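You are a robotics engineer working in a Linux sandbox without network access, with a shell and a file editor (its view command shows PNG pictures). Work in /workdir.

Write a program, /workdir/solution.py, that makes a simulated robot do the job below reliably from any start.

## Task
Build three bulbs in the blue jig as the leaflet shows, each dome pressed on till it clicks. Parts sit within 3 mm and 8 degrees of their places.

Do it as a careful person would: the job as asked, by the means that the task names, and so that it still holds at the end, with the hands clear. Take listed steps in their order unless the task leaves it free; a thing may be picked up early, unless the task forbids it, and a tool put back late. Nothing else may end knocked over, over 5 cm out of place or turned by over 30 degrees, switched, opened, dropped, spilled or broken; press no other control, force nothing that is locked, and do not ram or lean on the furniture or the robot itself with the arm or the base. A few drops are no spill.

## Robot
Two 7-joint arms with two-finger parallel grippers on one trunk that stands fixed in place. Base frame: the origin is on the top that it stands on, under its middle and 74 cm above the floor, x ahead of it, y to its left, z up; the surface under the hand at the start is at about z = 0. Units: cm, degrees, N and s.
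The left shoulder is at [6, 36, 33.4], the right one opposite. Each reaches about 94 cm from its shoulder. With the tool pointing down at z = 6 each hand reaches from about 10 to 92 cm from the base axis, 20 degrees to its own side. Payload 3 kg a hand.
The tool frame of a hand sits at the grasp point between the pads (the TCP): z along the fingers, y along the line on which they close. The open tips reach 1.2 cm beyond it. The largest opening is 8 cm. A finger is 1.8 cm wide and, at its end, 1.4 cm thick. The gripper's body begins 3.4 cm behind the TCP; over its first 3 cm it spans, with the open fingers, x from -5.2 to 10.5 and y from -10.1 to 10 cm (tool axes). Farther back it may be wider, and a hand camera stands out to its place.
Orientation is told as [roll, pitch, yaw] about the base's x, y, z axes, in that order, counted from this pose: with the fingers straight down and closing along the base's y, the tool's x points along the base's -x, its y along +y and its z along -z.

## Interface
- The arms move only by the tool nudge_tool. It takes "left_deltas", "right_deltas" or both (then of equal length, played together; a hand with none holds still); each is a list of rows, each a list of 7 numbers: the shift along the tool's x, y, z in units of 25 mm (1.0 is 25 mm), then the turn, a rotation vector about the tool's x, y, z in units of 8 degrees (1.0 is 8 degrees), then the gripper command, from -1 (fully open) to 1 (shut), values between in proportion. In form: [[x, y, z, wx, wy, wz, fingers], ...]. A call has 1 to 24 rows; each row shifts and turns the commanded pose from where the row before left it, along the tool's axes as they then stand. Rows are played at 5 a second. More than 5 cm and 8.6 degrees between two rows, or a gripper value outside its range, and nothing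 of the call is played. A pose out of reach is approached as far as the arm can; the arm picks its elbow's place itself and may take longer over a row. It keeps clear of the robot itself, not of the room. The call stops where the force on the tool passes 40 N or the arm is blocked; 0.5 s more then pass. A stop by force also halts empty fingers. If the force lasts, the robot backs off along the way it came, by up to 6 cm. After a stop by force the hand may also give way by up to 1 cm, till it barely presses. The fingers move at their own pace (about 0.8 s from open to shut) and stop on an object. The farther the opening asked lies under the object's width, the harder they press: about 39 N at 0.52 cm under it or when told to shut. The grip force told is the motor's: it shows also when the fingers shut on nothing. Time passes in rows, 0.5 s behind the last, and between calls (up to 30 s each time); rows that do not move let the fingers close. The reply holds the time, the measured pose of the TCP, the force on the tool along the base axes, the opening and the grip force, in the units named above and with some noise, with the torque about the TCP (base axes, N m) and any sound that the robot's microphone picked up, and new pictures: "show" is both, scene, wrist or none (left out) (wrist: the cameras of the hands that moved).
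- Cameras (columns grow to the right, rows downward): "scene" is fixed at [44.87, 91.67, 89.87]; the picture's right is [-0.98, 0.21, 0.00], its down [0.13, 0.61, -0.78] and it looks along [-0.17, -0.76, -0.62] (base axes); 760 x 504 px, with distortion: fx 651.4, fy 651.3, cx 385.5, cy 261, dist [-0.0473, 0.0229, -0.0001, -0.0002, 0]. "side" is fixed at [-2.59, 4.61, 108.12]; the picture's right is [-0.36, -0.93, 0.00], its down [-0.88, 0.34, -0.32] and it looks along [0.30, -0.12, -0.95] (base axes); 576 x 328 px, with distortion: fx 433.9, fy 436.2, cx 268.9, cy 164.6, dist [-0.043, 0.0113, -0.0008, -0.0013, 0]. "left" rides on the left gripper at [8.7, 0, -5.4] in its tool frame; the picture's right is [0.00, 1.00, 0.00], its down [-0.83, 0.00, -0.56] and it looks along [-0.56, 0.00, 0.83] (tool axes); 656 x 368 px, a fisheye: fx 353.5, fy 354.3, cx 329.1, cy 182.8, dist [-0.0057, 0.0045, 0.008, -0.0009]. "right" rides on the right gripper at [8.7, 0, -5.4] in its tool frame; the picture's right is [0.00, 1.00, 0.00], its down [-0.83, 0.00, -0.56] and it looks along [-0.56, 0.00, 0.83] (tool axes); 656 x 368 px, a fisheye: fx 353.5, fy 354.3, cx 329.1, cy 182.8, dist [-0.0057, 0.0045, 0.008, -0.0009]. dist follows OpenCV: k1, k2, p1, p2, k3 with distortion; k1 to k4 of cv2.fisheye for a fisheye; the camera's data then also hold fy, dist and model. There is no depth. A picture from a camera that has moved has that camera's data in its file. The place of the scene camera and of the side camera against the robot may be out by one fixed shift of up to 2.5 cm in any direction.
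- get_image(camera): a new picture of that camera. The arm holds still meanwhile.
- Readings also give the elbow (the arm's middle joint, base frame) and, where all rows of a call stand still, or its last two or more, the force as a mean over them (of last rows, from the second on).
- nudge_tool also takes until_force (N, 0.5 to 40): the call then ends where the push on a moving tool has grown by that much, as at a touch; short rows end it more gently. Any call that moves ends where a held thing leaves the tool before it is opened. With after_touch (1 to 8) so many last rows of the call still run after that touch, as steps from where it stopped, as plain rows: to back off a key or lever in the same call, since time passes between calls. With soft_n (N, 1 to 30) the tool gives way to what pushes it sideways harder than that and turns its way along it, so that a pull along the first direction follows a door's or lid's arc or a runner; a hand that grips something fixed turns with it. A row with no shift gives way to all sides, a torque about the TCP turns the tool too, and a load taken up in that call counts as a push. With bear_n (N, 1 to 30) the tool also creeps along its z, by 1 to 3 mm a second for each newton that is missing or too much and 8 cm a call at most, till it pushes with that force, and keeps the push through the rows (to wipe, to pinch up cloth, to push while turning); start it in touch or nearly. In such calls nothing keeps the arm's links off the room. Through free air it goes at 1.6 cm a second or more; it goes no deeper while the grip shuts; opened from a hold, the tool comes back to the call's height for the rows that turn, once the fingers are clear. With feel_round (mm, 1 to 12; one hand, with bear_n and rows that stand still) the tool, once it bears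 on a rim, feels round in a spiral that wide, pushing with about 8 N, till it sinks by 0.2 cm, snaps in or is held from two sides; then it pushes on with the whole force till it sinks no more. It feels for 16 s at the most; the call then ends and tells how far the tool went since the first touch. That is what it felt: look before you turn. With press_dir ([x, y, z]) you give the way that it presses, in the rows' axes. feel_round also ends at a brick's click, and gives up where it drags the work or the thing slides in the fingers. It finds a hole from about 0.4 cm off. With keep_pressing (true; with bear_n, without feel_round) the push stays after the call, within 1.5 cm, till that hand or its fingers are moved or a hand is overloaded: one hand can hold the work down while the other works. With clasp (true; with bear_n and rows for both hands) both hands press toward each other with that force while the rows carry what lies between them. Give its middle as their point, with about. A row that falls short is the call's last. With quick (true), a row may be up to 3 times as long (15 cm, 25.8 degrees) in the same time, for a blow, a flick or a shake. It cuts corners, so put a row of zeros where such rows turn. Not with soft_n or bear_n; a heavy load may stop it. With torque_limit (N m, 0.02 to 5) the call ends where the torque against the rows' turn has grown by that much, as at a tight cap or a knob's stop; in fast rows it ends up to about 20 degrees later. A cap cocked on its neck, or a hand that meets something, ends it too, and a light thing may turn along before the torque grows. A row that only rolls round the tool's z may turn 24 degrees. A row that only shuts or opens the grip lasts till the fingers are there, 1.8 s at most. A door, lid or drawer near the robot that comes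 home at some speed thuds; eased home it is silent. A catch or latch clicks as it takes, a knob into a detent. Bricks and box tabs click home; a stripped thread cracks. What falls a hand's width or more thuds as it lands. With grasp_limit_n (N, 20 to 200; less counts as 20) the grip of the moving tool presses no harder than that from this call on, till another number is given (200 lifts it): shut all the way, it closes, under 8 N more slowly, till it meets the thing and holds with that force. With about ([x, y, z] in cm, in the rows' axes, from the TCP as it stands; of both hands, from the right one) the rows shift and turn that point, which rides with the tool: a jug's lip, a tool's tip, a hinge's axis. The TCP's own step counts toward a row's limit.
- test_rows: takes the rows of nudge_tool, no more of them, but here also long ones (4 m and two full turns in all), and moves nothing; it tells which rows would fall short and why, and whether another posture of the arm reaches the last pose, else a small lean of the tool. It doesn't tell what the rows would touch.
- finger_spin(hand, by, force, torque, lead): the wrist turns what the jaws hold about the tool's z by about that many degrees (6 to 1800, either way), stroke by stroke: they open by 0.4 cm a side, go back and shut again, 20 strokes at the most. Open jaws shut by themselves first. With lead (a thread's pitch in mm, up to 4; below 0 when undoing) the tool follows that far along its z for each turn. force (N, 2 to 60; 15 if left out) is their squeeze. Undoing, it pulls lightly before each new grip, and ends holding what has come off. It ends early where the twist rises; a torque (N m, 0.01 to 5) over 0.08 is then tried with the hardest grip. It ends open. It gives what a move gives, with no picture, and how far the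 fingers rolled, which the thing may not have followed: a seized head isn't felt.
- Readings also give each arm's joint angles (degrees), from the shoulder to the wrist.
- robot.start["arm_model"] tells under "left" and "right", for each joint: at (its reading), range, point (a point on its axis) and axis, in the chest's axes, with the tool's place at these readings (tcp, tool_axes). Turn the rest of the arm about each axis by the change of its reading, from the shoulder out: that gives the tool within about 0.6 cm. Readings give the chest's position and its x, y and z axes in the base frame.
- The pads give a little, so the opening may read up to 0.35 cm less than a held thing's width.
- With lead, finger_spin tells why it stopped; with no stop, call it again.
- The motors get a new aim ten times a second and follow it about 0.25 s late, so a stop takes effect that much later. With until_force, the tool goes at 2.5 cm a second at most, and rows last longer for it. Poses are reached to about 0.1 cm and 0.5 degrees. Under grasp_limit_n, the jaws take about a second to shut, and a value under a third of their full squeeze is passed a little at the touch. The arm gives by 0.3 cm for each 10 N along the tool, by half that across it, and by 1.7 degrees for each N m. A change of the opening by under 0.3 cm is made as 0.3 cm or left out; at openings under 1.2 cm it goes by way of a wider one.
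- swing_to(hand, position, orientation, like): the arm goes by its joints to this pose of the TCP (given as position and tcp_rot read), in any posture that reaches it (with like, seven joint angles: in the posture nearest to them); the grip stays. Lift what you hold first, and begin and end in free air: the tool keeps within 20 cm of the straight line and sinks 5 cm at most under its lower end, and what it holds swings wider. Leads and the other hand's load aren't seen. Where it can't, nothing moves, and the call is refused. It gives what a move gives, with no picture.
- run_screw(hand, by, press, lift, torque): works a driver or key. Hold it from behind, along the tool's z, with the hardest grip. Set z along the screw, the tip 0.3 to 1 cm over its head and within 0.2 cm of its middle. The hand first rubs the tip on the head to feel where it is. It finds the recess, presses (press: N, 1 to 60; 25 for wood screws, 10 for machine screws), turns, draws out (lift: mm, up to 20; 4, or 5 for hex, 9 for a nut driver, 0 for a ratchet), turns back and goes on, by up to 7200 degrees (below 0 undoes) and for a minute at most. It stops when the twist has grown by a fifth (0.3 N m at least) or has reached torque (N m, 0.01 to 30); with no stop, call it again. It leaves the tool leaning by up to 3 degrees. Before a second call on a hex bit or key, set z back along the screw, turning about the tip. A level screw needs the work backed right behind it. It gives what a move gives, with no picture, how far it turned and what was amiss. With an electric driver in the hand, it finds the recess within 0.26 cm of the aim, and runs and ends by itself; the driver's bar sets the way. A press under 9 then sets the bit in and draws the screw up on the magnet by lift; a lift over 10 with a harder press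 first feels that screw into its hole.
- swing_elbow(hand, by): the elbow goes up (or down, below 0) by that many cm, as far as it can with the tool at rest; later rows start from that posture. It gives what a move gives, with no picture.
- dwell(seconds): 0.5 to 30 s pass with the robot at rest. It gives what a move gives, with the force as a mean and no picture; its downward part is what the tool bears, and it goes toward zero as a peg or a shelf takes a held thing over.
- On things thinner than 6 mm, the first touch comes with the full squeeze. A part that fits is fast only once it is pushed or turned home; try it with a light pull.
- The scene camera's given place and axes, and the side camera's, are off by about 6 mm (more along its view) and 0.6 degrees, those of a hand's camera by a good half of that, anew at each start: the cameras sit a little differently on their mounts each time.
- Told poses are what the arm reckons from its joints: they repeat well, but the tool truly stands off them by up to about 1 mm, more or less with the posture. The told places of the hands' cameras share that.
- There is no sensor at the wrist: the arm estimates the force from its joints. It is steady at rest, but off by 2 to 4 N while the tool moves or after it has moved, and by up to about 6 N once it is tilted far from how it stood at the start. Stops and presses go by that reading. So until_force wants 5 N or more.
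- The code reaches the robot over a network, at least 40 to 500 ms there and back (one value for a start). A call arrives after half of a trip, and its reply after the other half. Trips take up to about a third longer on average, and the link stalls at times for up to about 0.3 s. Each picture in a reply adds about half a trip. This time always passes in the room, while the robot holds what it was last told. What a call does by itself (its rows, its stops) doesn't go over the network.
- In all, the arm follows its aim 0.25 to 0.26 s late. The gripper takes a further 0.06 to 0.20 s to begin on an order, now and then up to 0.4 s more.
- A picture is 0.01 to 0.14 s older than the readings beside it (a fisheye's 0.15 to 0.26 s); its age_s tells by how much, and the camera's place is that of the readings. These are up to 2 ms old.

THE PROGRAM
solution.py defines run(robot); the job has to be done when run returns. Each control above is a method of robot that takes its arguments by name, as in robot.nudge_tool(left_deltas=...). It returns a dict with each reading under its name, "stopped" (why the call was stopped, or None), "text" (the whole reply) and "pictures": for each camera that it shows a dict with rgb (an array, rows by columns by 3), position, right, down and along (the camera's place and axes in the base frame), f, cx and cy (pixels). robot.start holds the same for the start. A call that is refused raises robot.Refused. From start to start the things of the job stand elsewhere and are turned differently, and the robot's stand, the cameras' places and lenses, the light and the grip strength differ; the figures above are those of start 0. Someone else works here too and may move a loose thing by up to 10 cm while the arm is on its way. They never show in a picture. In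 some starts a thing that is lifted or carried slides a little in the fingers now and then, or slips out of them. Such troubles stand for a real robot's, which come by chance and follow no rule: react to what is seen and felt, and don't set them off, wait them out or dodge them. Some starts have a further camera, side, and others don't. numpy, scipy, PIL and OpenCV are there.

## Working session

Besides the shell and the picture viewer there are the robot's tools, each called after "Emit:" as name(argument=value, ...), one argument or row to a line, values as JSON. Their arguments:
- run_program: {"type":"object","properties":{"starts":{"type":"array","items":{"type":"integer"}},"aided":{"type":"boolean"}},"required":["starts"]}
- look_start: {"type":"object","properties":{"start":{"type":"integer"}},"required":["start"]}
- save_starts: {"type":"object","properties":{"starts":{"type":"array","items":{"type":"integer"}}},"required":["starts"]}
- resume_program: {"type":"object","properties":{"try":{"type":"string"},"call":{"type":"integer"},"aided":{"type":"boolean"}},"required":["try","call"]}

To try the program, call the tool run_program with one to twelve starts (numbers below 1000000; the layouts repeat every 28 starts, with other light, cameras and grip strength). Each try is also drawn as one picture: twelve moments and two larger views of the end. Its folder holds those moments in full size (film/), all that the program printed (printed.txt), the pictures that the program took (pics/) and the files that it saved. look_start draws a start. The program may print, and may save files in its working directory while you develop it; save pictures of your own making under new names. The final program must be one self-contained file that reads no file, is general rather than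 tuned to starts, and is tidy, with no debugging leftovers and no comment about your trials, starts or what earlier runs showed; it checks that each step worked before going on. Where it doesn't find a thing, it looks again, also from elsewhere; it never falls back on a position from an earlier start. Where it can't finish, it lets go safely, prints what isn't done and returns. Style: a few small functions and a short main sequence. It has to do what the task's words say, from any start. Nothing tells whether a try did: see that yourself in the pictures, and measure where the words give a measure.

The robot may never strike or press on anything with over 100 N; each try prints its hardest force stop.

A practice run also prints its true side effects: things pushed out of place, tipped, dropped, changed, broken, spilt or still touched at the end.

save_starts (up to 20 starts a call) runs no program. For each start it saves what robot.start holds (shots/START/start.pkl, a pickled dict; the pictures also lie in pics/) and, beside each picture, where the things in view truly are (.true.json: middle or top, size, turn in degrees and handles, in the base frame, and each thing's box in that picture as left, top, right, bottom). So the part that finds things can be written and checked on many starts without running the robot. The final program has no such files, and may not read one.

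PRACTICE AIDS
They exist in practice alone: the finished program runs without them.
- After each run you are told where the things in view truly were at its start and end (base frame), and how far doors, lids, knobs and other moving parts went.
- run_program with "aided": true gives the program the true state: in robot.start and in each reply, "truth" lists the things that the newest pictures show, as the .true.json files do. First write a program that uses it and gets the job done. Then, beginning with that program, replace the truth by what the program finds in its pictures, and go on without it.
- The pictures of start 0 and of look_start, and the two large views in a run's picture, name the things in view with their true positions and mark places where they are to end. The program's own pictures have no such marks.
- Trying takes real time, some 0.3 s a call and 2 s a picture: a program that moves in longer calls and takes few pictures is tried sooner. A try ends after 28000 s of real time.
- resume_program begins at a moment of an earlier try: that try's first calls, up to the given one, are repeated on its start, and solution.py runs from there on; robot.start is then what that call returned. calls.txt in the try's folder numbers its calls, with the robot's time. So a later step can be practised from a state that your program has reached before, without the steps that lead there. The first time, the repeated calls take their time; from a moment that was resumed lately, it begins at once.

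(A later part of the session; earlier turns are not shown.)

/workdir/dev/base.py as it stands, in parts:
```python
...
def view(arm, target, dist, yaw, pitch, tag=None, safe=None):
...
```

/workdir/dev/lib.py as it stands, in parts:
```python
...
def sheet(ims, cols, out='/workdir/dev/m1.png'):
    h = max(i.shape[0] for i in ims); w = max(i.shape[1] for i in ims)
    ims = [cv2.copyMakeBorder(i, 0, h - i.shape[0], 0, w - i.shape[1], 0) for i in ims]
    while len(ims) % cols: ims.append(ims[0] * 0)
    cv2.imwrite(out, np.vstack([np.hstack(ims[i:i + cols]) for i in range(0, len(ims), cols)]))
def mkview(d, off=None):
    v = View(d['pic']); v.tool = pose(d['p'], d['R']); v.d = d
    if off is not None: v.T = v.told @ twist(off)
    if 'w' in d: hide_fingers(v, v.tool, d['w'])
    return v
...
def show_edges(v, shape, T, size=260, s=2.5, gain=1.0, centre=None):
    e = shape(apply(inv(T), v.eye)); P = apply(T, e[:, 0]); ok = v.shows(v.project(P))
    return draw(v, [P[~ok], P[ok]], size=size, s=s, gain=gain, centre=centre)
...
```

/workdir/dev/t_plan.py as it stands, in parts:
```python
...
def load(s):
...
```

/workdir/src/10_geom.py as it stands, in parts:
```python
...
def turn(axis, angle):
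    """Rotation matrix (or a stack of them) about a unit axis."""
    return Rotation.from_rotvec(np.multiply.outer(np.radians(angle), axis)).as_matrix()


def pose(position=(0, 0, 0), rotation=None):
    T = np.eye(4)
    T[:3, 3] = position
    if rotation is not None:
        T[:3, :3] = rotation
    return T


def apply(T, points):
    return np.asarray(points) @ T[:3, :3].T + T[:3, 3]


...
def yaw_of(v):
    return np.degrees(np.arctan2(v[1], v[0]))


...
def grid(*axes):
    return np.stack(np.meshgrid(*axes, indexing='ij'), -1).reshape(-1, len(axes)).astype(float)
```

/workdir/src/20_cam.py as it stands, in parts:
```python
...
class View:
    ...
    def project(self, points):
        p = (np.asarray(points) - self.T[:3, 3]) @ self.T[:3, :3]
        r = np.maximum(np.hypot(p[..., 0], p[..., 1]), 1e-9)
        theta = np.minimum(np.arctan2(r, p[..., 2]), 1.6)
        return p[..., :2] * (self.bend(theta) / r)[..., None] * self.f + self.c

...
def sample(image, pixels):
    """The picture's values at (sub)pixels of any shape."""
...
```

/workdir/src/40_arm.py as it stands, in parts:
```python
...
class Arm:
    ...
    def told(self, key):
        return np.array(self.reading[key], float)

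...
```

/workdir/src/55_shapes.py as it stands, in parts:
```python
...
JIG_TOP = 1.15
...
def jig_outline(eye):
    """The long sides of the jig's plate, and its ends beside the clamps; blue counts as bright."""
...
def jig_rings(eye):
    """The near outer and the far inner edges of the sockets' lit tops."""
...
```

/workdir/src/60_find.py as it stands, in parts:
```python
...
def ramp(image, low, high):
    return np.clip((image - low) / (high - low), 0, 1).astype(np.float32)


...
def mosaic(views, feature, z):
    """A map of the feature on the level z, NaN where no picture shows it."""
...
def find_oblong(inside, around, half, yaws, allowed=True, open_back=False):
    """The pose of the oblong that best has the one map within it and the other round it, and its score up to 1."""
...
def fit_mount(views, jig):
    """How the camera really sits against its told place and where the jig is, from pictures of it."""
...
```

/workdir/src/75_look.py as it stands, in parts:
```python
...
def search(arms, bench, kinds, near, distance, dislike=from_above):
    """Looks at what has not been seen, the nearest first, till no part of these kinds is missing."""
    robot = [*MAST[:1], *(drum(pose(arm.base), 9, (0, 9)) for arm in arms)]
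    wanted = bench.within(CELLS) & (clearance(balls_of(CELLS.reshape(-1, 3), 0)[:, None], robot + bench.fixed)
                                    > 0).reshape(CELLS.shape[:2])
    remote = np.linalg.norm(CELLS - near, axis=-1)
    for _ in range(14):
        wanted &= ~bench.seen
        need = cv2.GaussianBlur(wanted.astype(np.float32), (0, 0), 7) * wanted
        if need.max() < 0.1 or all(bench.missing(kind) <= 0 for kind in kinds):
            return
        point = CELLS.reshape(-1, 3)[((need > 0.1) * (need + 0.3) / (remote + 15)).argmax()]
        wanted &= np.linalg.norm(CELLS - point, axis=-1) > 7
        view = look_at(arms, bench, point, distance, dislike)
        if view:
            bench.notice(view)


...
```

Emit:
run_program(
  starts=[76,77,78,79,80,81,82,83],
  aided=true,
)

```text
start 76: the program ran to its end; ended at 105 s after 57 calls; force stops 0; side effects: none; picture: runs/014_start76/film.png
truly, at the start (base frame, cm): bulb body middle [21.9, 19.1, 3.4], turned 178.0 degrees; bulb driver middle [37.8, 7.6, 1.5], turned 46.0 degrees; diode plate middle [30.0, -49.9, 0.7], turned 4.0 degrees; bulb body middle [39.4, -27.6, 3.4], turned -104.0 degrees; bulb driver middle [39.4, -5.6, 1.5], turned 89.0 degrees; diode plate middle [18.1, -28.7, 0.7], turned -106.0 degrees; bulb body middle [15.4, 5.7, 3.4], turned -112.0 degrees; bulb driver middle [24.4, 1.4, 2.1], turned -107.0 degrees; diode plate middle [26.6, -72.3, 0.7], turned -180.0 degrees; opal dome middle [14.6, -16.8, 2.1], turned -165.0 degrees; opal dome middle [44.5, -50.5, 2.1], turned 110.0 degrees; opal dome middle [3.5, -63.3, 2.1], turned 73.0 degrees; leaflet middle [60.4, -10.5, 13.3], turned -85.0 degrees
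truly, at the end (base frame, cm): bulb body middle [21.9, 19.1, 3.4], turned 178.0 degrees; bulb driver middle [37.8, 7.6, 1.5], turned 46.0 degrees; diode plate middle [30.0, -49.9, 0.7], turned 4.0 degrees; bulb body middle [39.4, -27.6, 3.4], turned -104.0 degrees; bulb driver middle [39.4, -5.6, 1.5], turned 89.0 degrees; diode plate middle [18.1, -28.7, 0.7], turned -106.0 degrees; bulb body middle [15.4, 5.7, 3.4], turned -112.0 degrees; bulb driver middle [24.4, 1.4, 2.1], turned -107.0 degrees; diode plate middle [26.6, -72.3, 0.7], turned -180.0 degrees; opal dome middle [14.6, -16.8, 2.1], turned -165.0 degrees; opal dome middle [44.5, -50.5, 2.1], turned 110.0 degrees; opal dome middle [3.5, -63.3, 2.1], turned 73.0 degrees; scrap tray middle [32.2, 36.0, 1.5], turned -90.0 degrees; leaflet middle [60.4, -10.5, 13.3], turned -85.0 degrees
[ 29.22 -22.99] [3, 3, 3, 3] 11 True

start 77: the program ran to its end; ended at 85 s after 55 calls; force stops 0; side effects: none; picture: runs/014_start77/film.png
truly, at the start (base frame, cm): bulb body middle [24.9, 28.9, 3.4], turned -130.0 degrees; bulb driver middle [29.7, 46.3, 2.1], turned 179.0 degrees; diode plate middle [38.8, 6.0, 0.7], turned -122.0 degrees; bulb body middle [39.2, 26.3, 3.4], turned 174.0 degrees; bulb driver middle [10.0, 47.3, 1.5], turned -151.0 degrees; diode plate middle [48.5, -3.2, 0.7], turned -53.0 degrees; bulb body middle [18.0, 17.6, 3.4], turned -79.0 degrees; bulb driver middle [9.2, 55.7, 1.5], turned -109.0 degrees; diode plate middle [12.3, -0.2, 0.7], turned 168.0 degrees; opal dome middle [21.1, 4.2, 2.1], turned -166.0 degrees; opal dome middle [31.9, -5.4, 2.1], turned 92.0 degrees; opal dome middle [50.0, -14.5, 2.1], turned 145.0 degrees; leaflet middle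 [57.0, 25.8, 13.3], turned -88.0 degrees; scrap tray middle [32.2, 76.0, 1.5], turned -90.0 degrees
truly, at the end (base frame, cm): bulb body middle [24.9, 28.9, 3.4], turned -130.0 degrees; bulb driver middle [29.7, 46.3, 2.1], turned 179.0 degrees; diode plate middle [38.8, 6.0, 0.7], turned -122.0 degrees; bulb body middle [39.2, 26.3, 3.4], turned 174.0 degrees; bulb driver middle [10.0, 47.3, 1.5], turned -151.0 degrees; diode plate middle [48.5, -3.2, 0.7], turned -53.0 degrees; bulb body middle [18.0, 17.6, 3.4], turned -79.0 degrees; bulb driver middle [9.2, 55.7, 1.5], turned -109.0 degrees; diode plate middle [12.3, -0.2, 0.7], turned 168.0 degrees; opal dome middle [21.1, 4.2, 2.1], turned -166.0 degrees; opal dome middle [31.9, -5.4, 2.1], turned 92.0 degrees; opal dome middle [50.0, -14.5, 2.1], turned 145.0 degrees; scrap tray middle [32.2, 76.0, 1.5], turned -90.0 degrees; leaflet middle [57.0, 25.8, 13.3], turned -88.0 degrees
[29.  14.5] [3, 3, 3, 3] 11 True

start 78: the program ran to its end; ended at 101 s after 58 calls; force stops 0; side effects: none; picture: runs/014_start78/film.png
truly, at the start (base frame, cm): bulb body middle [43.7, 21.2, 3.4], turned -109.0 degrees; bulb driver middle [26.0, 20.7, 2.1], turned 126.0 degrees; diode plate middle [40.0, -18.5, 0.7], turned -35.0 degrees; bulb body middle [23.2, -15.1, 3.4], turned 78.0 degrees; bulb driver middle [22.7, 1.0, 1.5], turned 155.0 degrees; diode plate middle [28.7, -31.9, 0.7], turned -180.0 degrees; bulb body middle [23.6, 13.6, 4.0], turned -172.0 degrees; bulb driver middle [29.5, 13.2, 2.1], turned -40.0 degrees; diode plate middle [19.0, -63.2, 0.7], turned 133.0 degrees; opal dome middle [43.5, -35.8, 2.1], turned -89.0 degrees; opal dome middle [3.9, -51.1,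 2.1], turned 3.0 degrees; opal dome middle [35.9, -49.4, 2.1], turned -145.0 degrees; leaflet middle [61.0, -13.5, 13.3], turned -87.0 degrees
truly, at the end (base frame, cm): bulb body middle [43.7, 21.2, 3.4], turned -109.0 degrees; bulb driver middle [26.0, 20.7, 2.1], turned 126.0 degrees; diode plate middle [40.0, -18.5, 0.7], turned -35.0 degrees; bulb body middle [23.2, -15.1, 3.4], turned 78.0 degrees; bulb driver middle [22.7, 1.0, 1.5], turned 155.0 degrees; diode plate middle [28.7, -31.9, 0.7], turned -180.0 degrees; bulb body middle [23.6, 13.6, 4.0], turned -172.0 degrees; bulb driver middle [29.5, 13.2, 2.1], turned -40.0 degrees; diode plate middle [19.0, -63.2, 0.7], turned 133.0 degrees; opal dome middle [43.5, -35.8, 2.1], turned -89.0 degrees; opal dome middle [3.9, -51.1, 2.1], turned 3.0 degrees; opal dome middle [35.9, -49.4, 2.1], turned -145.0 degrees; scrap tray middle [32.2, 46.0, 1.5], turned -90.0 degrees
[ 29.23 -12.95] [3, 3, 3, 3] 11 True

start 79: the program ran to its end; ended at 100 s after 59 calls; force stops 0; side effects: none; picture: runs/014_start79/film.png
truly, at the start (base frame, cm): bulb body middle [41.9, 32.2, 3.4], turned 151.0 degrees; bulb driver middle [38.0, 46.5, 1.5], turned -89.0 degrees; diode plate middle [16.7, -7.2, 0.7], turned 81.0 degrees; bulb body middle [10.8, 6.4, 3.4], turned 156.0 degrees; bulb driver middle [32.6, 12.4, 0.5], turned -150.0 degrees; diode plate middle [19.2, -38.1, 0.7], turned 48.0 degrees; bulb body middle [35.3, -10.0, 2.0], turned 111.0 degrees; bulb driver middle [22.7, 3.0, 1.5], turned -116.0 degrees; diode plate middle [23.1, -22.7, 0.7], turned 180.0 degrees; opal dome middle [44.3, -10.6, 2.1], turned 152.0 degrees; opal dome middle [41.3, -26.6, 2.1], turned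 7.0 degrees; opal dome middle [32.9, -40.9, 2.1], turned 69.0 degrees; leaflet middle [61.5, -9.2, 13.3], turned -92.0 degrees
truly, at the end (base frame, cm): bulb body middle [41.9, 32.2, 3.4], turned 151.0 degrees; bulb driver middle [38.0, 46.5, 1.5], turned -89.0 degrees; diode plate middle [16.7, -7.2, 0.7], turned 81.0 degrees; bulb body middle [10.8, 6.4, 3.4], turned 156.0 degrees; bulb driver middle [32.6, 12.4, 0.5], turned -150.0 degrees; diode plate middle [19.2, -38.1, 0.7], turned 48.0 degrees; bulb body middle [35.3, -10.0, 2.0], turned 111.0 degrees; bulb driver middle [22.7, 3.0, 1.5], turned -116.0 degrees; diode plate middle [23.1, -22.7, 0.7], turned 180.0 degrees; opal dome middle [44.3, -10.6, 2.1], turned 152.0 degrees; opal dome middle [41.3, -26.6, 2.1], turned 7.0 degrees; opal dome middle [32.9, -40.9, 2.1], turned 69.0 degrees; scrap tray middle [32.2, 56.0, 1.5], turned -90.0 degrees
[29.13 -2.94] [3, 3, 3, 3] 11 True

start 80: the program crashed; ended at 48 s after 28 calls; force stops 0; side effects: none; picture: runs/014_start80/film.png
truly, at the start (base frame, cm): bulb body middle [42.9, 19.4, 3.4], turned -34.0 degrees; bulb driver middle [10.7, 19.6, 1.5], turned -134.0 degrees; diode plate middle [16.0, -16.7, 0.7], turned 126.0 degrees; bulb body middle [24.3, -2.3, 3.4], turned 74.0 degrees; bulb driver middle [12.6, -7.6, 1.5], turned 43.0 degrees; diode plate middle [42.1, -14.0, 0.7], turned -38.0 degrees; bulb body middle [23.4, 11.4, 2.0], turned 16.0 degrees; bulb driver middle [17.6, 24.8, 1.5], turned -137.0 degrees; diode plate middle [24.0, -33.0, 0.7], turned -172.0 degrees; opal dome middle [24.9, -24.5, 2.1], turned -85.0 degrees; opal dome middle [39.0, 1.9, 2.1], turned -48.0 degrees; opal dome middle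 [40.7, -34.3, 2.1], turned -95.0 degrees; leaflet middle [59.1, 3.1, 13.3], turned -90.0 degrees
truly, at the end (base frame, cm): bulb body middle [42.9, 19.4, 3.4], turned -34.0 degrees; bulb driver middle [10.7, 19.6, 1.5], turned -134.0 degrees; diode plate middle [16.0, -16.7, 0.7], turned 126.0 degrees; bulb body middle [24.3, -2.3, 3.4], turned 74.0 degrees; bulb driver middle [12.6, -7.6, 1.5], turned 43.0 degrees; diode plate middle [42.1, -14.0, 0.7], turned -38.0 degrees; bulb body middle [23.4, 11.4, 2.0], turned 16.0 degrees; bulb driver middle [17.6, 24.8, 1.5], turned -137.0 degrees; diode plate middle [24.0, -33.0, 0.7], turned -172.0 degrees; opal dome middle [24.9, -24.5, 2.1], turned -85.0 degrees; opal dome middle [39.0, 1.9, 2.1], turned -48.0 degrees; opal dome middle [40.7, -34.3, 2.1], turned -95.0 degrees
Traceback (most recent call last):
  File "solution.py", line 1541, in run
    try: _run(robot)
         ~~~~^^^^^^^
  File "solution.py", line 1488, in run
    survey(arms,bench)
    ~~~~~~^^^^^^^^^^^^
  File "solution.py", line 1425, in survey
    find_jig(arms, bench)
    ~~~~~~~~^^^^^^^^^^^^^
  File "solution.py", line 1515, in g
    try: r = f(*a, **k)
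             ~^^^^^^^^^
  File "solution.py", line 1402, in find_jig
    raise Stuck('the jig was not found')
<run_path>.Stuck: the jig was not found

start 81: the program ran to its end; ended at 105 s after 59 calls; force stops 0; side effects: none; picture: runs/014_start81/film.png
truly, at the start (base frame, cm): bulb body middle [42.6, 6.4, 3.4], turned -44.0 degrees; bulb driver middle [44.5, 14.9, 1.5], turned 13.0 degrees; diode plate middle [44.5, -40.6, 0.7], turned 63.0 degrees; bulb body middle [27.7, 21.8, 4.0], turned -75.0 degrees; bulb driver middle [13.8, -8.3, 1.5], turned -159.0 degrees; diode plate middle [37.9, -57.1, 0.7], turned -150.0 degrees; bulb body middle [28.1, 8.0, 4.0], turned -3.0 degrees; bulb driver middle [19.9, -3.2, 1.5], turned -171.0 degrees; diode plate middle [27.7, -36.8, 0.7], turned 146.0 degrees; opal dome middle [16.1, -21.5, 2.1], turned -81.0 degrees; opal dome middle [23.1, -60.2, 2.1], turned -152.0 degrees; opal dome middle [40.8, -15.3, 2.1], turned 160.0 degrees; leaflet middle [59.9, -12.9, 13.3], turned -95.0 degrees; scrap tray middle [32.2, 46.0, 1.5], turned -90.0 degrees
truly, at the end (base frame, cm): bulb body middle [42.6, 6.4, 3.4], turned -44.0 degrees; bulb driver middle [44.5, 14.9, 1.5], turned 13.0 degrees; diode plate middle [44.5, -40.6, 0.7], turned 63.0 degrees; bulb body middle [27.7, 21.8, 4.0], turned -75.0 degrees; bulb driver middle [13.8, -8.3, 1.5], turned -159.0 degrees; diode plate middle [37.9, -57.1, 0.7], turned -150.0 degrees; bulb body middle [28.1, 8.0, 4.0], turned -3.0 degrees; bulb driver middle [19.9, -3.2, 1.5], turned -171.0 degrees; diode plate middle [27.7, -36.8, 0.7], turned 146.0 degrees; opal dome middle [16.1, -21.5, 2.1], turned -81.0 degrees; opal dome middle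 [23.1, -60.2, 2.1], turned -152.0 degrees; opal dome middle [40.8, -15.3, 2.1], turned 160.0 degrees; scrap tray middle [32.2, 46.0, 1.5], turned -90.0 degrees
[ 29.18 -12.96] [3, 3, 3, 3] 11 True

start 82: the program ran to its end; ended at 100 s after 58 calls; force stops 0; side effects: none; picture: runs/014_start82/film.png
truly, at the start (base frame, cm): bulb body middle [25.2, 14.7, 4.0], turned -139.0 degrees; bulb driver middle [25.4, 36.5, 2.1], turned 29.0 degrees; diode plate middle [11.9, -21.7, 0.7], turned -49.0 degrees; bulb body middle [45.6, 35.5, 3.4], turned 104.0 degrees; bulb driver middle [31.2, 24.8, 2.1], turned -107.0 degrees; diode plate middle [47.9, -36.4, 0.7], turned 168.0 degrees; bulb body middle [14.9, 6.4, 3.4], turned -133.0 degrees; bulb driver middle [18.1, 29.1, 1.5], turned -149.0 degrees; diode plate middle [24.6, -35.2, 0.7], turned -79.0 degrees; opal dome middle [19.1, -10.4, 2.1], turned 85.0 degrees; opal dome middle [36.4, -1.7, 2.1], turned 129.0 degrees; opal dome middle [37.8, -16.7, 2.1], turned 58.0 degrees; leaflet middle [54.1, -8.2, 13.3], turned -92.0 degrees; scrap tray middle [32.2, 56.0, 1.5], turned -90.0 degrees
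truly, at the end (base frame, cm): bulb body middle [25.2, 14.7, 4.0], turned -139.0 degrees; bulb driver middle [25.4, 36.5, 2.1], turned 29.0 degrees; diode plate middle [11.9, -21.7, 0.7], turned -49.0 degrees; bulb body middle [45.6, 35.5, 3.4], turned 104.0 degrees; bulb driver middle [31.2, 24.8, 2.1], turned -107.0 degrees; diode plate middle [47.9, -36.4, 0.7], turned 168.0 degrees; bulb body middle [14.9, 6.4, 3.4], turned -133.0 degrees; bulb driver middle [18.1, 29.1, 1.5], turned -149.0 degrees; diode plate middle [24.6, -35.2, 0.7], turned -79.0 degrees; opal dome middle [19.1, -10.4, 2.1], turned 85.0 degrees; opal dome middle [36.4, -1.7, 2.1], turned 129.0 degrees; opal dome middle [37.8, -16.7, 2.1], turned 58.0 degrees; scrap tray middle [32.2, 56.0, 1.5], turned -90.0 degrees
[28.5 -5. ] [3, 3, 3, 3] 11 True

start 83: the program ran to its end; ended at 97 s after 57 calls; force stops 0; side effects: none; picture: runs/014_start83/film.png
truly, at the start (base frame, cm): bulb body middle [42.7, 6.7, 3.4], turned 121.0 degrees; bulb driver middle [37.7, 3.4, 0.5], turned 94.0 degrees; diode plate middle [23.3, -44.1, 0.7], turned -134.0 degrees; bulb body middle [32.2, 23.3, 3.4], turned 148.0 degrees; bulb driver middle [15.1, 8.3, 1.5], turned 34.0 degrees; diode plate middle [35.6, -41.6, 0.7], turned 179.0 degrees; bulb body middle [28.7, -3.0, 4.0], turned 111.0 degrees; bulb driver middle [43.2, -12.8, 1.5], turned -143.0 degrees; diode plate middle [27.5, -64.1, 0.7], turned 73.0 degrees; opal dome middle [17.2, -22.8, 2.1], turned -26.0 degrees; opal dome middle [39.8, -26.7, 2.1], turned -23.0 degrees; opal dome middle [50.8, -51.3, 2.1], turned 17.0 degrees; leaflet middle [59.6, -20.2, 13.3], turned -89.0 degrees; scrap tray middle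 [32.2, 36.0, 1.5], turned -90.0 degrees
truly, at the end (base frame, cm): bulb body middle [42.7, 6.7, 3.4], turned 121.0 degrees; bulb driver middle [37.7, 3.4, 0.5], turned 94.0 degrees; diode plate middle [23.3, -44.1, 0.7], turned -134.0 degrees; bulb body middle [32.2, 23.3, 3.4], turned 148.0 degrees; bulb driver middle [15.1, 8.3, 1.5], turned 34.0 degrees; diode plate middle [35.6, -41.6, 0.7], turned 179.0 degrees; bulb body middle [28.7, -3.0, 4.0], turned 111.0 degrees; bulb driver middle [43.2, -12.8, 1.5], turned -143.0 degrees; diode plate middle [27.5, -64.1, 0.7], turned 73.0 degrees; opal dome middle [17.2, -22.8, 2.1], turned -26.0 degrees; opal dome middle [39.8, -26.7, 2.1], turned -23.0 degrees; opal dome middle [50.8, -51.3, 2.1], turned 17.0 degrees; scrap tray middle [32.2, 36.0, 1.5], turned -90.0 degrees
[ 29.19 -23.  ] [3, 3, 3, 3] 11 True
```

```bash
cd /workdir && for s in 014_start77 014_start82 014_start80; do grep -v '<' runs/$s/log.txt | head -14 | cut -c1-170; echo; done; grep fit_mount runs/01[234]_*/log.txt | sed 's/.*start//; s/log.txt.*fit_mount =//' | cut -c1-150; cat > /tmp/m.py <<'EOF'
exec(open('/workdir/dev/lib.py').read())
ims=[]
for f in ['014_start77/v001','014_start77/v002','014_start82/v001','014_start82/v002','014_start80/v001','014_start80/v003']:
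    d=pickle.load(open(f'/workdir/runs/{f}.pkl','rb')); ims.append(np.array(d['pic']['rgb'])[:,:,::-1].copy())
sheet(ims,2)
EOF
python3 /tmp/m.py
```

```text
   5   10.1  find_jig  
   9    0.0    pic 1 right T[ 33.56 -17.68  45.73][-10.3  33.2  32.5] w 8.0 
  12    0.0    pic 2 right T[ 33.96 -46.56  40.77][  6.2  33.6 -19.9] w 8.0 
  12    0.0  calibrate right 
  16    0.0    pic 3 right T[26.71 15.51 13.34][ -0.1   0.1 -24.5] w 8.0 
  19    0.0    pic 4 right T[26.33  8.66 19.08][-0.2  0.3 65.4] w 8.0 
  22    0.0    pic 5 right T[31.27 13.48 13.31][ -0.5   0.4 155.2] w 8.0 
  22    0.0    fit_mount = [T[ 0.24  0.19 -0.01][-0.  -0.4  0. ] T[29.15 14.52 -0.  ][  0.    0.  -90.1] 0.42] 
  22    0.0  = 0.42 
  22    0.0  calibrate left 
  30    0.0    pic 6 left T[30.7  10.41 12.71][  15.5   34.6 -135.5] w 8.0 
  34    0.0    pic 7 left T[29.26 14.32 20.3 ][  8.1  21.  -42.3] w 8.0 
  37    0.0    pic 8 left T[27.16 12.66 13.31][-0.3  0.3 46.9] w 8.0 
  37    0.0    fit_mount = [T[ 0.25  0.2  -0.36][ 0.2 -0.  -0.1] T[29.29 14.48 -0.01][  0.    0.  -89.8] 0.38] 

   5   10.4  find_jig  
   9    0.0    pic 1 right T[ 33.46 -17.65  45.7 ][-10.1  33.4  32.5] w 7.99 
   9    0.0  calibrate left 
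  16    0.0    pic 2 left T[30.65 -3.8  13.27][   0.3    0.1 -151.3] w 7.99 
  19    0.0    pic 3 left T[25.46  0.58 19.06][  0.2   0.4 -61.4] w 7.99 
  22    0.0    pic 4 left T[26.38 -6.2  13.25][ 0.1  0.1 28.5] w 7.99 
  22    0.0    fit_mount = [T[ 0.68 -0.34  0.02][-1.7 -1.7  0.8] T[29.16 -4.53  0.01][ -0.1  -0.1 -91.2] 0.26] 
  22    0.0  = 0.26 
  22    0.0  calibrate right 
  30    0.0    pic 5 right T[26.44 -3.54 13.26][ -0.1   0.3 -36.2] w 7.99 
  33    0.0    pic 6 right T[26.5  -7.79 19.93][-5.   9.2 53.6] w 7.99 
  36    0.0    pic 7 right T[30.53 -6.59 13.26][ -0.4  -0.  143.8] w 7.99 
  36    0.0    fit_mount = [T[ 0.3   0.18 -1.25][ 1.  -1.2  0.7] T[28.98 -4.93 -0.15][ -0.   -0.  -90.9] 0.24] 
  36    0.0  = 0.24 

   6   11.5  find_jig  
  10    0.0    pic 1 right T[ 33.49 -17.77  45.87][-10.1  33.2  32.6] w 8.0 
  13    0.0    pic 2 right T[ 33.84 -46.53  40.84][  6.3  34.  -19.7] w 8.0 
  16    0.0    pic 3 right T[31.98 13.64 40.84][-18.7  30.8  60.4] w 8.0 
  19    0.0    pic 4 right T[ 33.52 -17.76  32.84][-10.1  33.3  33. ] w 8.0 
  24    0.0    pic 5 left T[34.26 40.59 40.72][-2.9 34.2  9.2] w 8.0 
  28    0.0    pic 6 right T[ 32.33 -73.42  40.86][ 16.4  31.4 -53. ] w 8.0 
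  28    0.0    STUCK the jig was not found
  28    0.0  Traceback (most recent call last):
  File "solution.py", line 1541, in run
    try: _run(robot)
         ~~~~^^^^^^^
  File "solution.py", line 1488, in run
    survey(arms,bench)

56/ [T[ 0.05 -0.19  0.28][ 0.1 -0.3 -0.1] T[ 29.24 -13.06  -0.01][ -0.    0.  -89.9] 0.90] 
56/ [T[ 0.01  0.03 -0.47][-0.3  0.1  0.1] T[ 29.13 -12.94  -0.01][  0.    0.  -90.2] 0.92] 
57/ [T[-0.08  0.34 -0.34][-0.2  0.3 -0.4] T[ 29.14 -22.94  -0.01][ -0.    0.  -89.9] 0.94] 
57/ [T[-0.14 -0.27  0.34][-0.6  0.   0.2] T[ 29.26 -22.99   0.01][  0.    0.  -90.2] 0.94] 
58/ [T[ 0.13 -0.06 -0.03][-0.   0.2  0.2] T[29.15  6.98  0.  ][  0.    0.  -89.9] 0.97] 
58/ [T[ 0.02 -0.33 -0.17][ 0.2 -0.1 -0.1] T[29.27  7.04  0.03][ -0.    0.  -90.2] 0.94] 
59/ [T[-0.16 -0.25 -0.01][-0.1  0.7 -0.5] T[29.24 -3.04  0.  ][ -0.    0.  -89.2] 0.95] 
59/ [T[ 0.42 -0.1  -0.12][-0.4  0.1  0.1] T[29.18 -2.97 -0.  ][  0.    0.  -90.1] 0.96] 
60/ [T[ 0.11 -0.1   0.09][-0.3 -0.  -0.5] T[ 29.09 -12.99   0.  ][ -0.   -0.  -89.9] 0.97] 
60/ [T[-0.34  0.26  0.2 ][-0.   0.1 -0.1] T[ 29.22 -12.99  -0.  ][ -0.   0. -90.] 0.92] 
61/ [T[-0.11 -0.2  -0.  ][-0.5  0.2 -0.1] T[ 24.22 -18.15   0.  ][ -0.   -0.  -89.8] 0.99] 
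61/ [T[ 0.1  -0.24 -0.46][-0.   0.1 -0.1] T[ 24.2  -17.92   0.04][ -0.  -0. -90.] 0.90] 
62/ [T[-0.1   0.14  0.  ][0.2 0.1 0.3] T[ 29.14 -42.95  -0.  ][  0.    0.  -89.9] 0.89] 
62/ [T[-0.13 -0.33  0.22][ 0.4  0.4 -0.1] T[ 29.24 -42.97  -0.02][ -0.   -0.  -89.8] 0.97] 
63/ [T[ 0.02  0.06 -0.02][-0.4 -0.  -0.1] T[29.17  7.05 -0.  ][  0.    0.  -89.8] 0.91] 
63/ [T[-0.18  0.02 -0.15][-0.3  0.5 -0.4] T[29.07  6.99  0.03][ -0.   -0.  -89.6] 0.91] 
64/ [T[-0.06  0.05  0.38][-0.1  0.3 -0. ] T[ 29.14 -42.93  -0.01][  0.    0.  -89.6] 0.92] 
64/ [T[0.43 0.06 0.2 ][-0.3  0.   0.1] T[ 29.25 -43.02  -0.04][ -0.   -0.  -89.8] 0.99] 
65/ [T[ 0.09  0.21 -0.89][-0.4  0.2  0.3] T[ 29.32 -12.92  -0.03][ -0.   -0.  -90.2] 0.90] 
65/ [T[ 0.07 -0.18 -0.16][ 0.   0.5 -0.1] T[ 29.2  -13.03  -0.  ][ -0.   0. -90.] 0.90] 
66/ [T[ 0.31  0.15 -0.05][-0.   0.1 -0.3] T[ 29.3  -12.95  -0.  ][ -0.  -0. -90.] 0.90] 
66/ [T[-0.13 -0.4   0.52][-0.2 -0.3  0.3] T[ 29.2  -13.07   0.01][ -0.  -0. -90.] 0.94] 
67/ [T[0.39 0.33 0.29][-0.1 -0.1 -0.2] T[ 29.25 -53.02  -0.01][  0.    0.  -89.7] 0.95] 
67/ [T[ 0.06  0.31 -0.1 ][-0.3  0.5 -0.2] T[ 29.16 -53.01  -0.04][ -0.    0.  -89.9] 0.91] 
68/ [T[ 0.24  0.44 -0.29][-0.1  0.1  0.1] T[ 29.31 -12.89  -0.02][ -0.   -0.  -89.9] 0.90] 
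68/ [T[-0.23 -0.11 -0.46][-0.2  0.3 -0.3] T[ 29.25 -13.04  -0.01][ -0.   0. -90.] 0.89] 
69/ [T[0.29 0.2  0.37][-0.1  0.2  0. ] T[ 29.3  -38.06   0.02][ -0.    0.  -90.2] 0.89] 
69/ [T[0.27 0.18 0.81][ 0.2  0.3 -0.3] T[ 29.18 -37.95  -0.03][ -0.    0.  -90.3] 0.93] 
70/ [T[ 0.11  0.29 -0.32][-0.1  0.1  0. ] T[24.21  1.98 -0.02][  0.    0.  -89.8] 0.99] 
70/ [T[-0.    0.2   0.32][ 0.1  0.5 -0.5] T[24.25  2.02  0.02][ -0.    0.  -89.6] 0.97] 
71/ [T[-0.08  0.18 -0.54][ 0.2 -0.1 -0.2] T[ 29.14 -37.86  -0.01][ -0.    0.  -90.1] 0.89] 
71/ [T[-0.15  0.09  0.03][-0.7 -0.1  0.2] T[ 29.26 -37.95  -0.06][  0.    0.  -90.1] 0.85] 
72/ [T[ 0.41 -0.18 -0.21][-0.3 -0.2  0.6] T[ 29.3  -42.97  -0.02][ -0.    0.  -90.2] 0.91] 
72/ [T[ 0.4  -0.29  0.47][-0.7 -0.1 -0. ] T[ 29.2  -42.97  -0.05][ -0.   -0.  -89.7] 0.89] 
73/ [T[-0.01  0.2   0.45][ 0.3 -0.1 -0.1] T[ 29.25 -12.89   0.  ][ -0.   0. -90.] 0.99] 
73/ [T[-0.32 -0.06  0.17][-0.1  0.2 -0.1] T[ 29.19 -12.98  -0.  ][ -0.    0.  -89.6] 0.89] 
74/ [T[0.55 0.35 0.78][-0.2 -0.3  0.3] T[ 24.12 -57.83   0.01][ -0.    0.  -90.1] 0.97] 
75/ [T[-0.01  0.17  0.42][-0.1  0.   0.1] T[ 29.29 -42.87   0.  ][  0.    0.  -90.1] 0.90] 
75/ [T[ 0.11 -0.16  0.17][-0.2  0.1  0.2] T[ 29.24 -43.04  -0.06][ -0.   -0.  -89.7] 0.96] 
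76/ [T[-0.25  0.41 -0.09][-0.3  0.1 -0.3] T[ 29.05 -22.98  -0.  ][ -0.   -0.  -89.7] 0.94] 
76/ [T[0.19 0.49 0.16][-0.   0.1  0.2] T[ 29.22 -22.99  -0.  ][ -0.   -0.  -90.3] 0.93] 
77/ [T[ 0.24  0.19 -0.01][-0.  -0.4  0. ] T[29.15 14.52 -0.  ][  0.    0.  -90.1] 0.42] 
77/ [T[ 0.25  0.2  -0.36][ 0.2 -0.  -0.1] T[29.29 14.48 -0.01][  0.    0.  -89.8] 0.38] 
78/ [T[-0.08 -0.09  0.56][-0.2 -0.1 -0.6] T[ 29.07 -13.01   0.01][ -0.1  -0.  -89.8] 0.91] 
78/ [T[-0.05  0.44  0.02][-0.2  0.2  0.3] T[ 29.23 -12.95  -0.  ][ -0.    0.  -90.5] 0.85] 
79/ [T[ 0.24  0.63 -0.65][-0.2  0.6 -0.2] T[29.1  -2.99 -0.01][ -0.   -0.  -89.5] 0.96] 
79/ [T[-0.39 -0.07 -0.03][-0.3  0.6 -0.6] T[29.13 -2.94  0.01][ -0.   -0.  -89.2] 0.96] 
81/ [T[ 0.07  0.1  -0.17][-0.3 -0.3 -0. ] T[ 29.1  -12.92  -0.  ][ -0.    0.  -89.7] 0.98] 
81/ [T[-0.19  0.25  0.13][ 0.1  0.3 -1.5] T[ 29.18 -12.96  -0.01][ -0.1  -0.  -88.4] 0.82] 
82/ [T[ 0.68 -0.34  0.02][-1.7 -1.7  0.8] T[29.16 -4.53  0.01][ -0.1  -0.1 -91.2] 0.26] 
82/ [T[ 0.3   0.18 -1.25][ 1.  -1.2  0.7] T[28.98 -4.93 -0.15][ -0.   -0.  -90.9] 0.24] 
83/ [T[-0.11  0.36 -0.28][-0.1  0.3 -0.2] T[ 29.07 -23.09  -0.01][ -0.1  -0.  -89.7] 0.93] 
83/ [T[-0.27  0.06 -0.37][-0.3  0.3 -0.2] T[ 29.19 -23.    -0.  ][ -0.   -0.  -90.2] 0.94] 
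```

View /workdir/dev/m1.png

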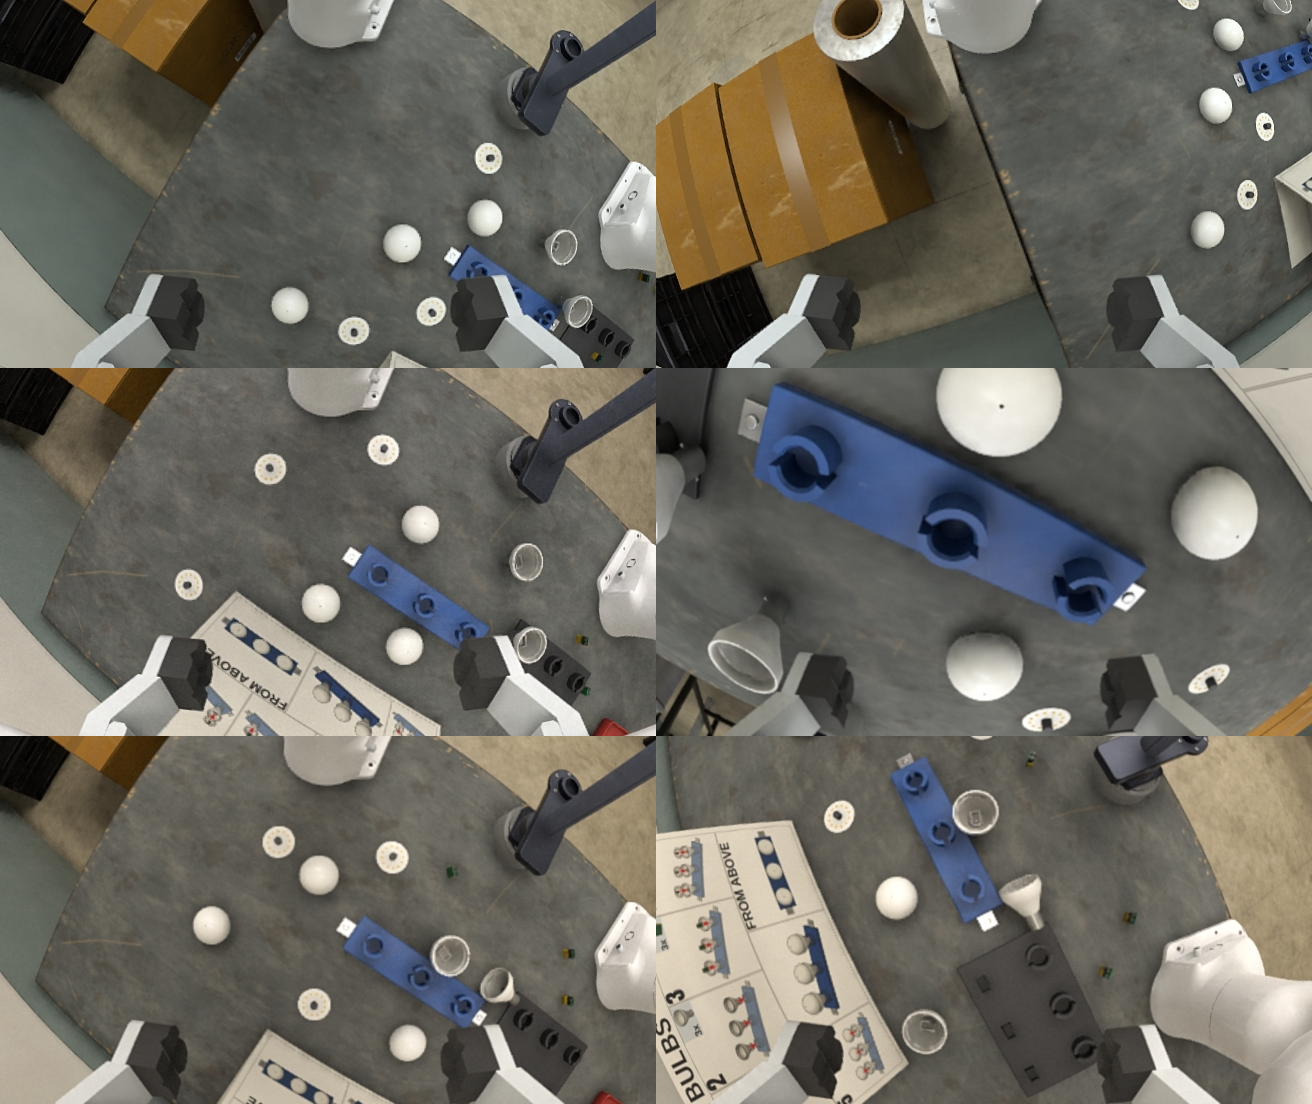

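```bash
cd /workdir && cat >> dev/lib.py <<'EOF'
def runview(run, n, mount=True):
    d = pickle.load(open(sorted(glob.glob(f'/workdir/runs/*{run}/v{n:03d}.pkl'))[-1], 'rb')); v = mkview(d)
    if mount: v.T = v.told @ d['mount']
    return v
EOF
cat > /tmp/m.py <<'EOF'
exec(open('/workdir/dev/lib.py').read())
def sc(views):
    blue = mosaic(views, lambda view: ramp(view.blue, 0.08, 0.16), JIG_TOP)
    jig, score = find_oblong(blue, mosaic(views, bare, 0.5), (12.45, 2.97), range(-180, 0, 5))
    v=views[-1]
    return jig[:2,3], round(float(score),2), np.median(sample(v.blue,v.project(apply(jig,grid([-5,-4,4,5],[-2,0,2],[1]))))).round(3), np.median(sample(v.grey,v.project(apply(jig,grid([-5,-4,4,5],[-4.5,4.5],[0]))))).round()
for n in (1,3,4): print(n, sc([runview('start80',n)]))
for s in range(56,84):
    if s!=80: print(s, sc([runview(f'start{s}',1)]),end=' ')
print()
vs=[runview('start81',n,False) for n in (5,6,7)]
m,j,q=fit_mount(vs,pose([29.1,-12.92,0],turn(Z,-89.7)))
print(q,j[:3,3],yaw_of(j[:3,0]))
ims=[]
for v in vs:
    v.T=v.told@m
    ims.append(show_edges(v,lambda e:np.concatenate([jig_outline(e),jig_rings(e)]),j,size=(520,330),s=1.25))
sheet(ims,2)
EOF
python3 /tmp/m.py | sed 's/array//g; s/np.float32//g'
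```

```text
1 (([30. , -6.5]), 0.53, (0.164), (72.0))
3 (([30. , -3.5]), 0.61, (0.189), (70.0))
4 (([29.5, -7.5]), 0.34, (0.168), (75.0))
56 (([ 29., -13.]), 0.69, (0.196), (66.0)) 57 (([ 29., -23.]), 0.67, (0.176), (69.0)) 58 (([29.5, -2.5]), 0.35, (0.1), (74.0)) 59 (([29. , -5.5]), 0.61, (0.186), (70.0)) 60 (([ 29., -13.]), 0.71, (0.194), (68.0)) 61 (([ 24.5, -18. ]), 0.7, (0.179), (70.0)) 62 (([ 30., -43.]), 0.72, (0.201), (73.0)) 63 (([28.5,  1.5]), 0.32, (0.182), (70.0)) 64 (([ 29.5, -43.5]), 0.73, (0.206), (77.0)) 65 (([ 29.5, -13.5]), 0.72, (0.189), (70.0)) 66 (([ 29.5, -12.5]), 0.68, (0.192), (71.0)) 67 (([ 29., -54.]), 0.7, (0.218), (73.0)) 68 (([ 29.5, -13. ]), 0.7, (0.192), (67.0)) 69 (([ 29. , -38.5]), 0.72, (0.205), (70.0)) 70 (([24.,  1.]), 0.61, (0.198), (77.0)) 71 (([ 28.5, -38. ]), 0.71, (0.202), (73.0)) 72 (([ 29. , -43.5]), 0.66, (0.203), (78.0)) 73 (([ 29., -13.]), 0.7, (0.199), (67.0)) 74 (([ 24., -58.]), 0.62, (0.211), (79.0)) 75 (([ 29.5, -43.5]), 0.71, (0.217), (73.0)) 76 (([ 29. , -23.5]), 0.69, (0.175), (69.0)) 77 (([28., 14.]), 0.06, (0.097), (76.0)) 78 (([ 29. , -13.5]), 0.66, (0.191), (68.0)) 79 (([29. , -5.5]), 0.59, (0.171), (76.0)) 81 (([ 28.5, -13. ]), 0.72, (0.188), (71.0)) 82 (([28.5, -5. ]), 0.63, (0.184), (68.0)) 83 (([ 29., -23.]), 0.69, (0.179), (66.0)) 
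0.821505376344086 [ 29.18 -12.96  -0.01] -88.36618331030425
```

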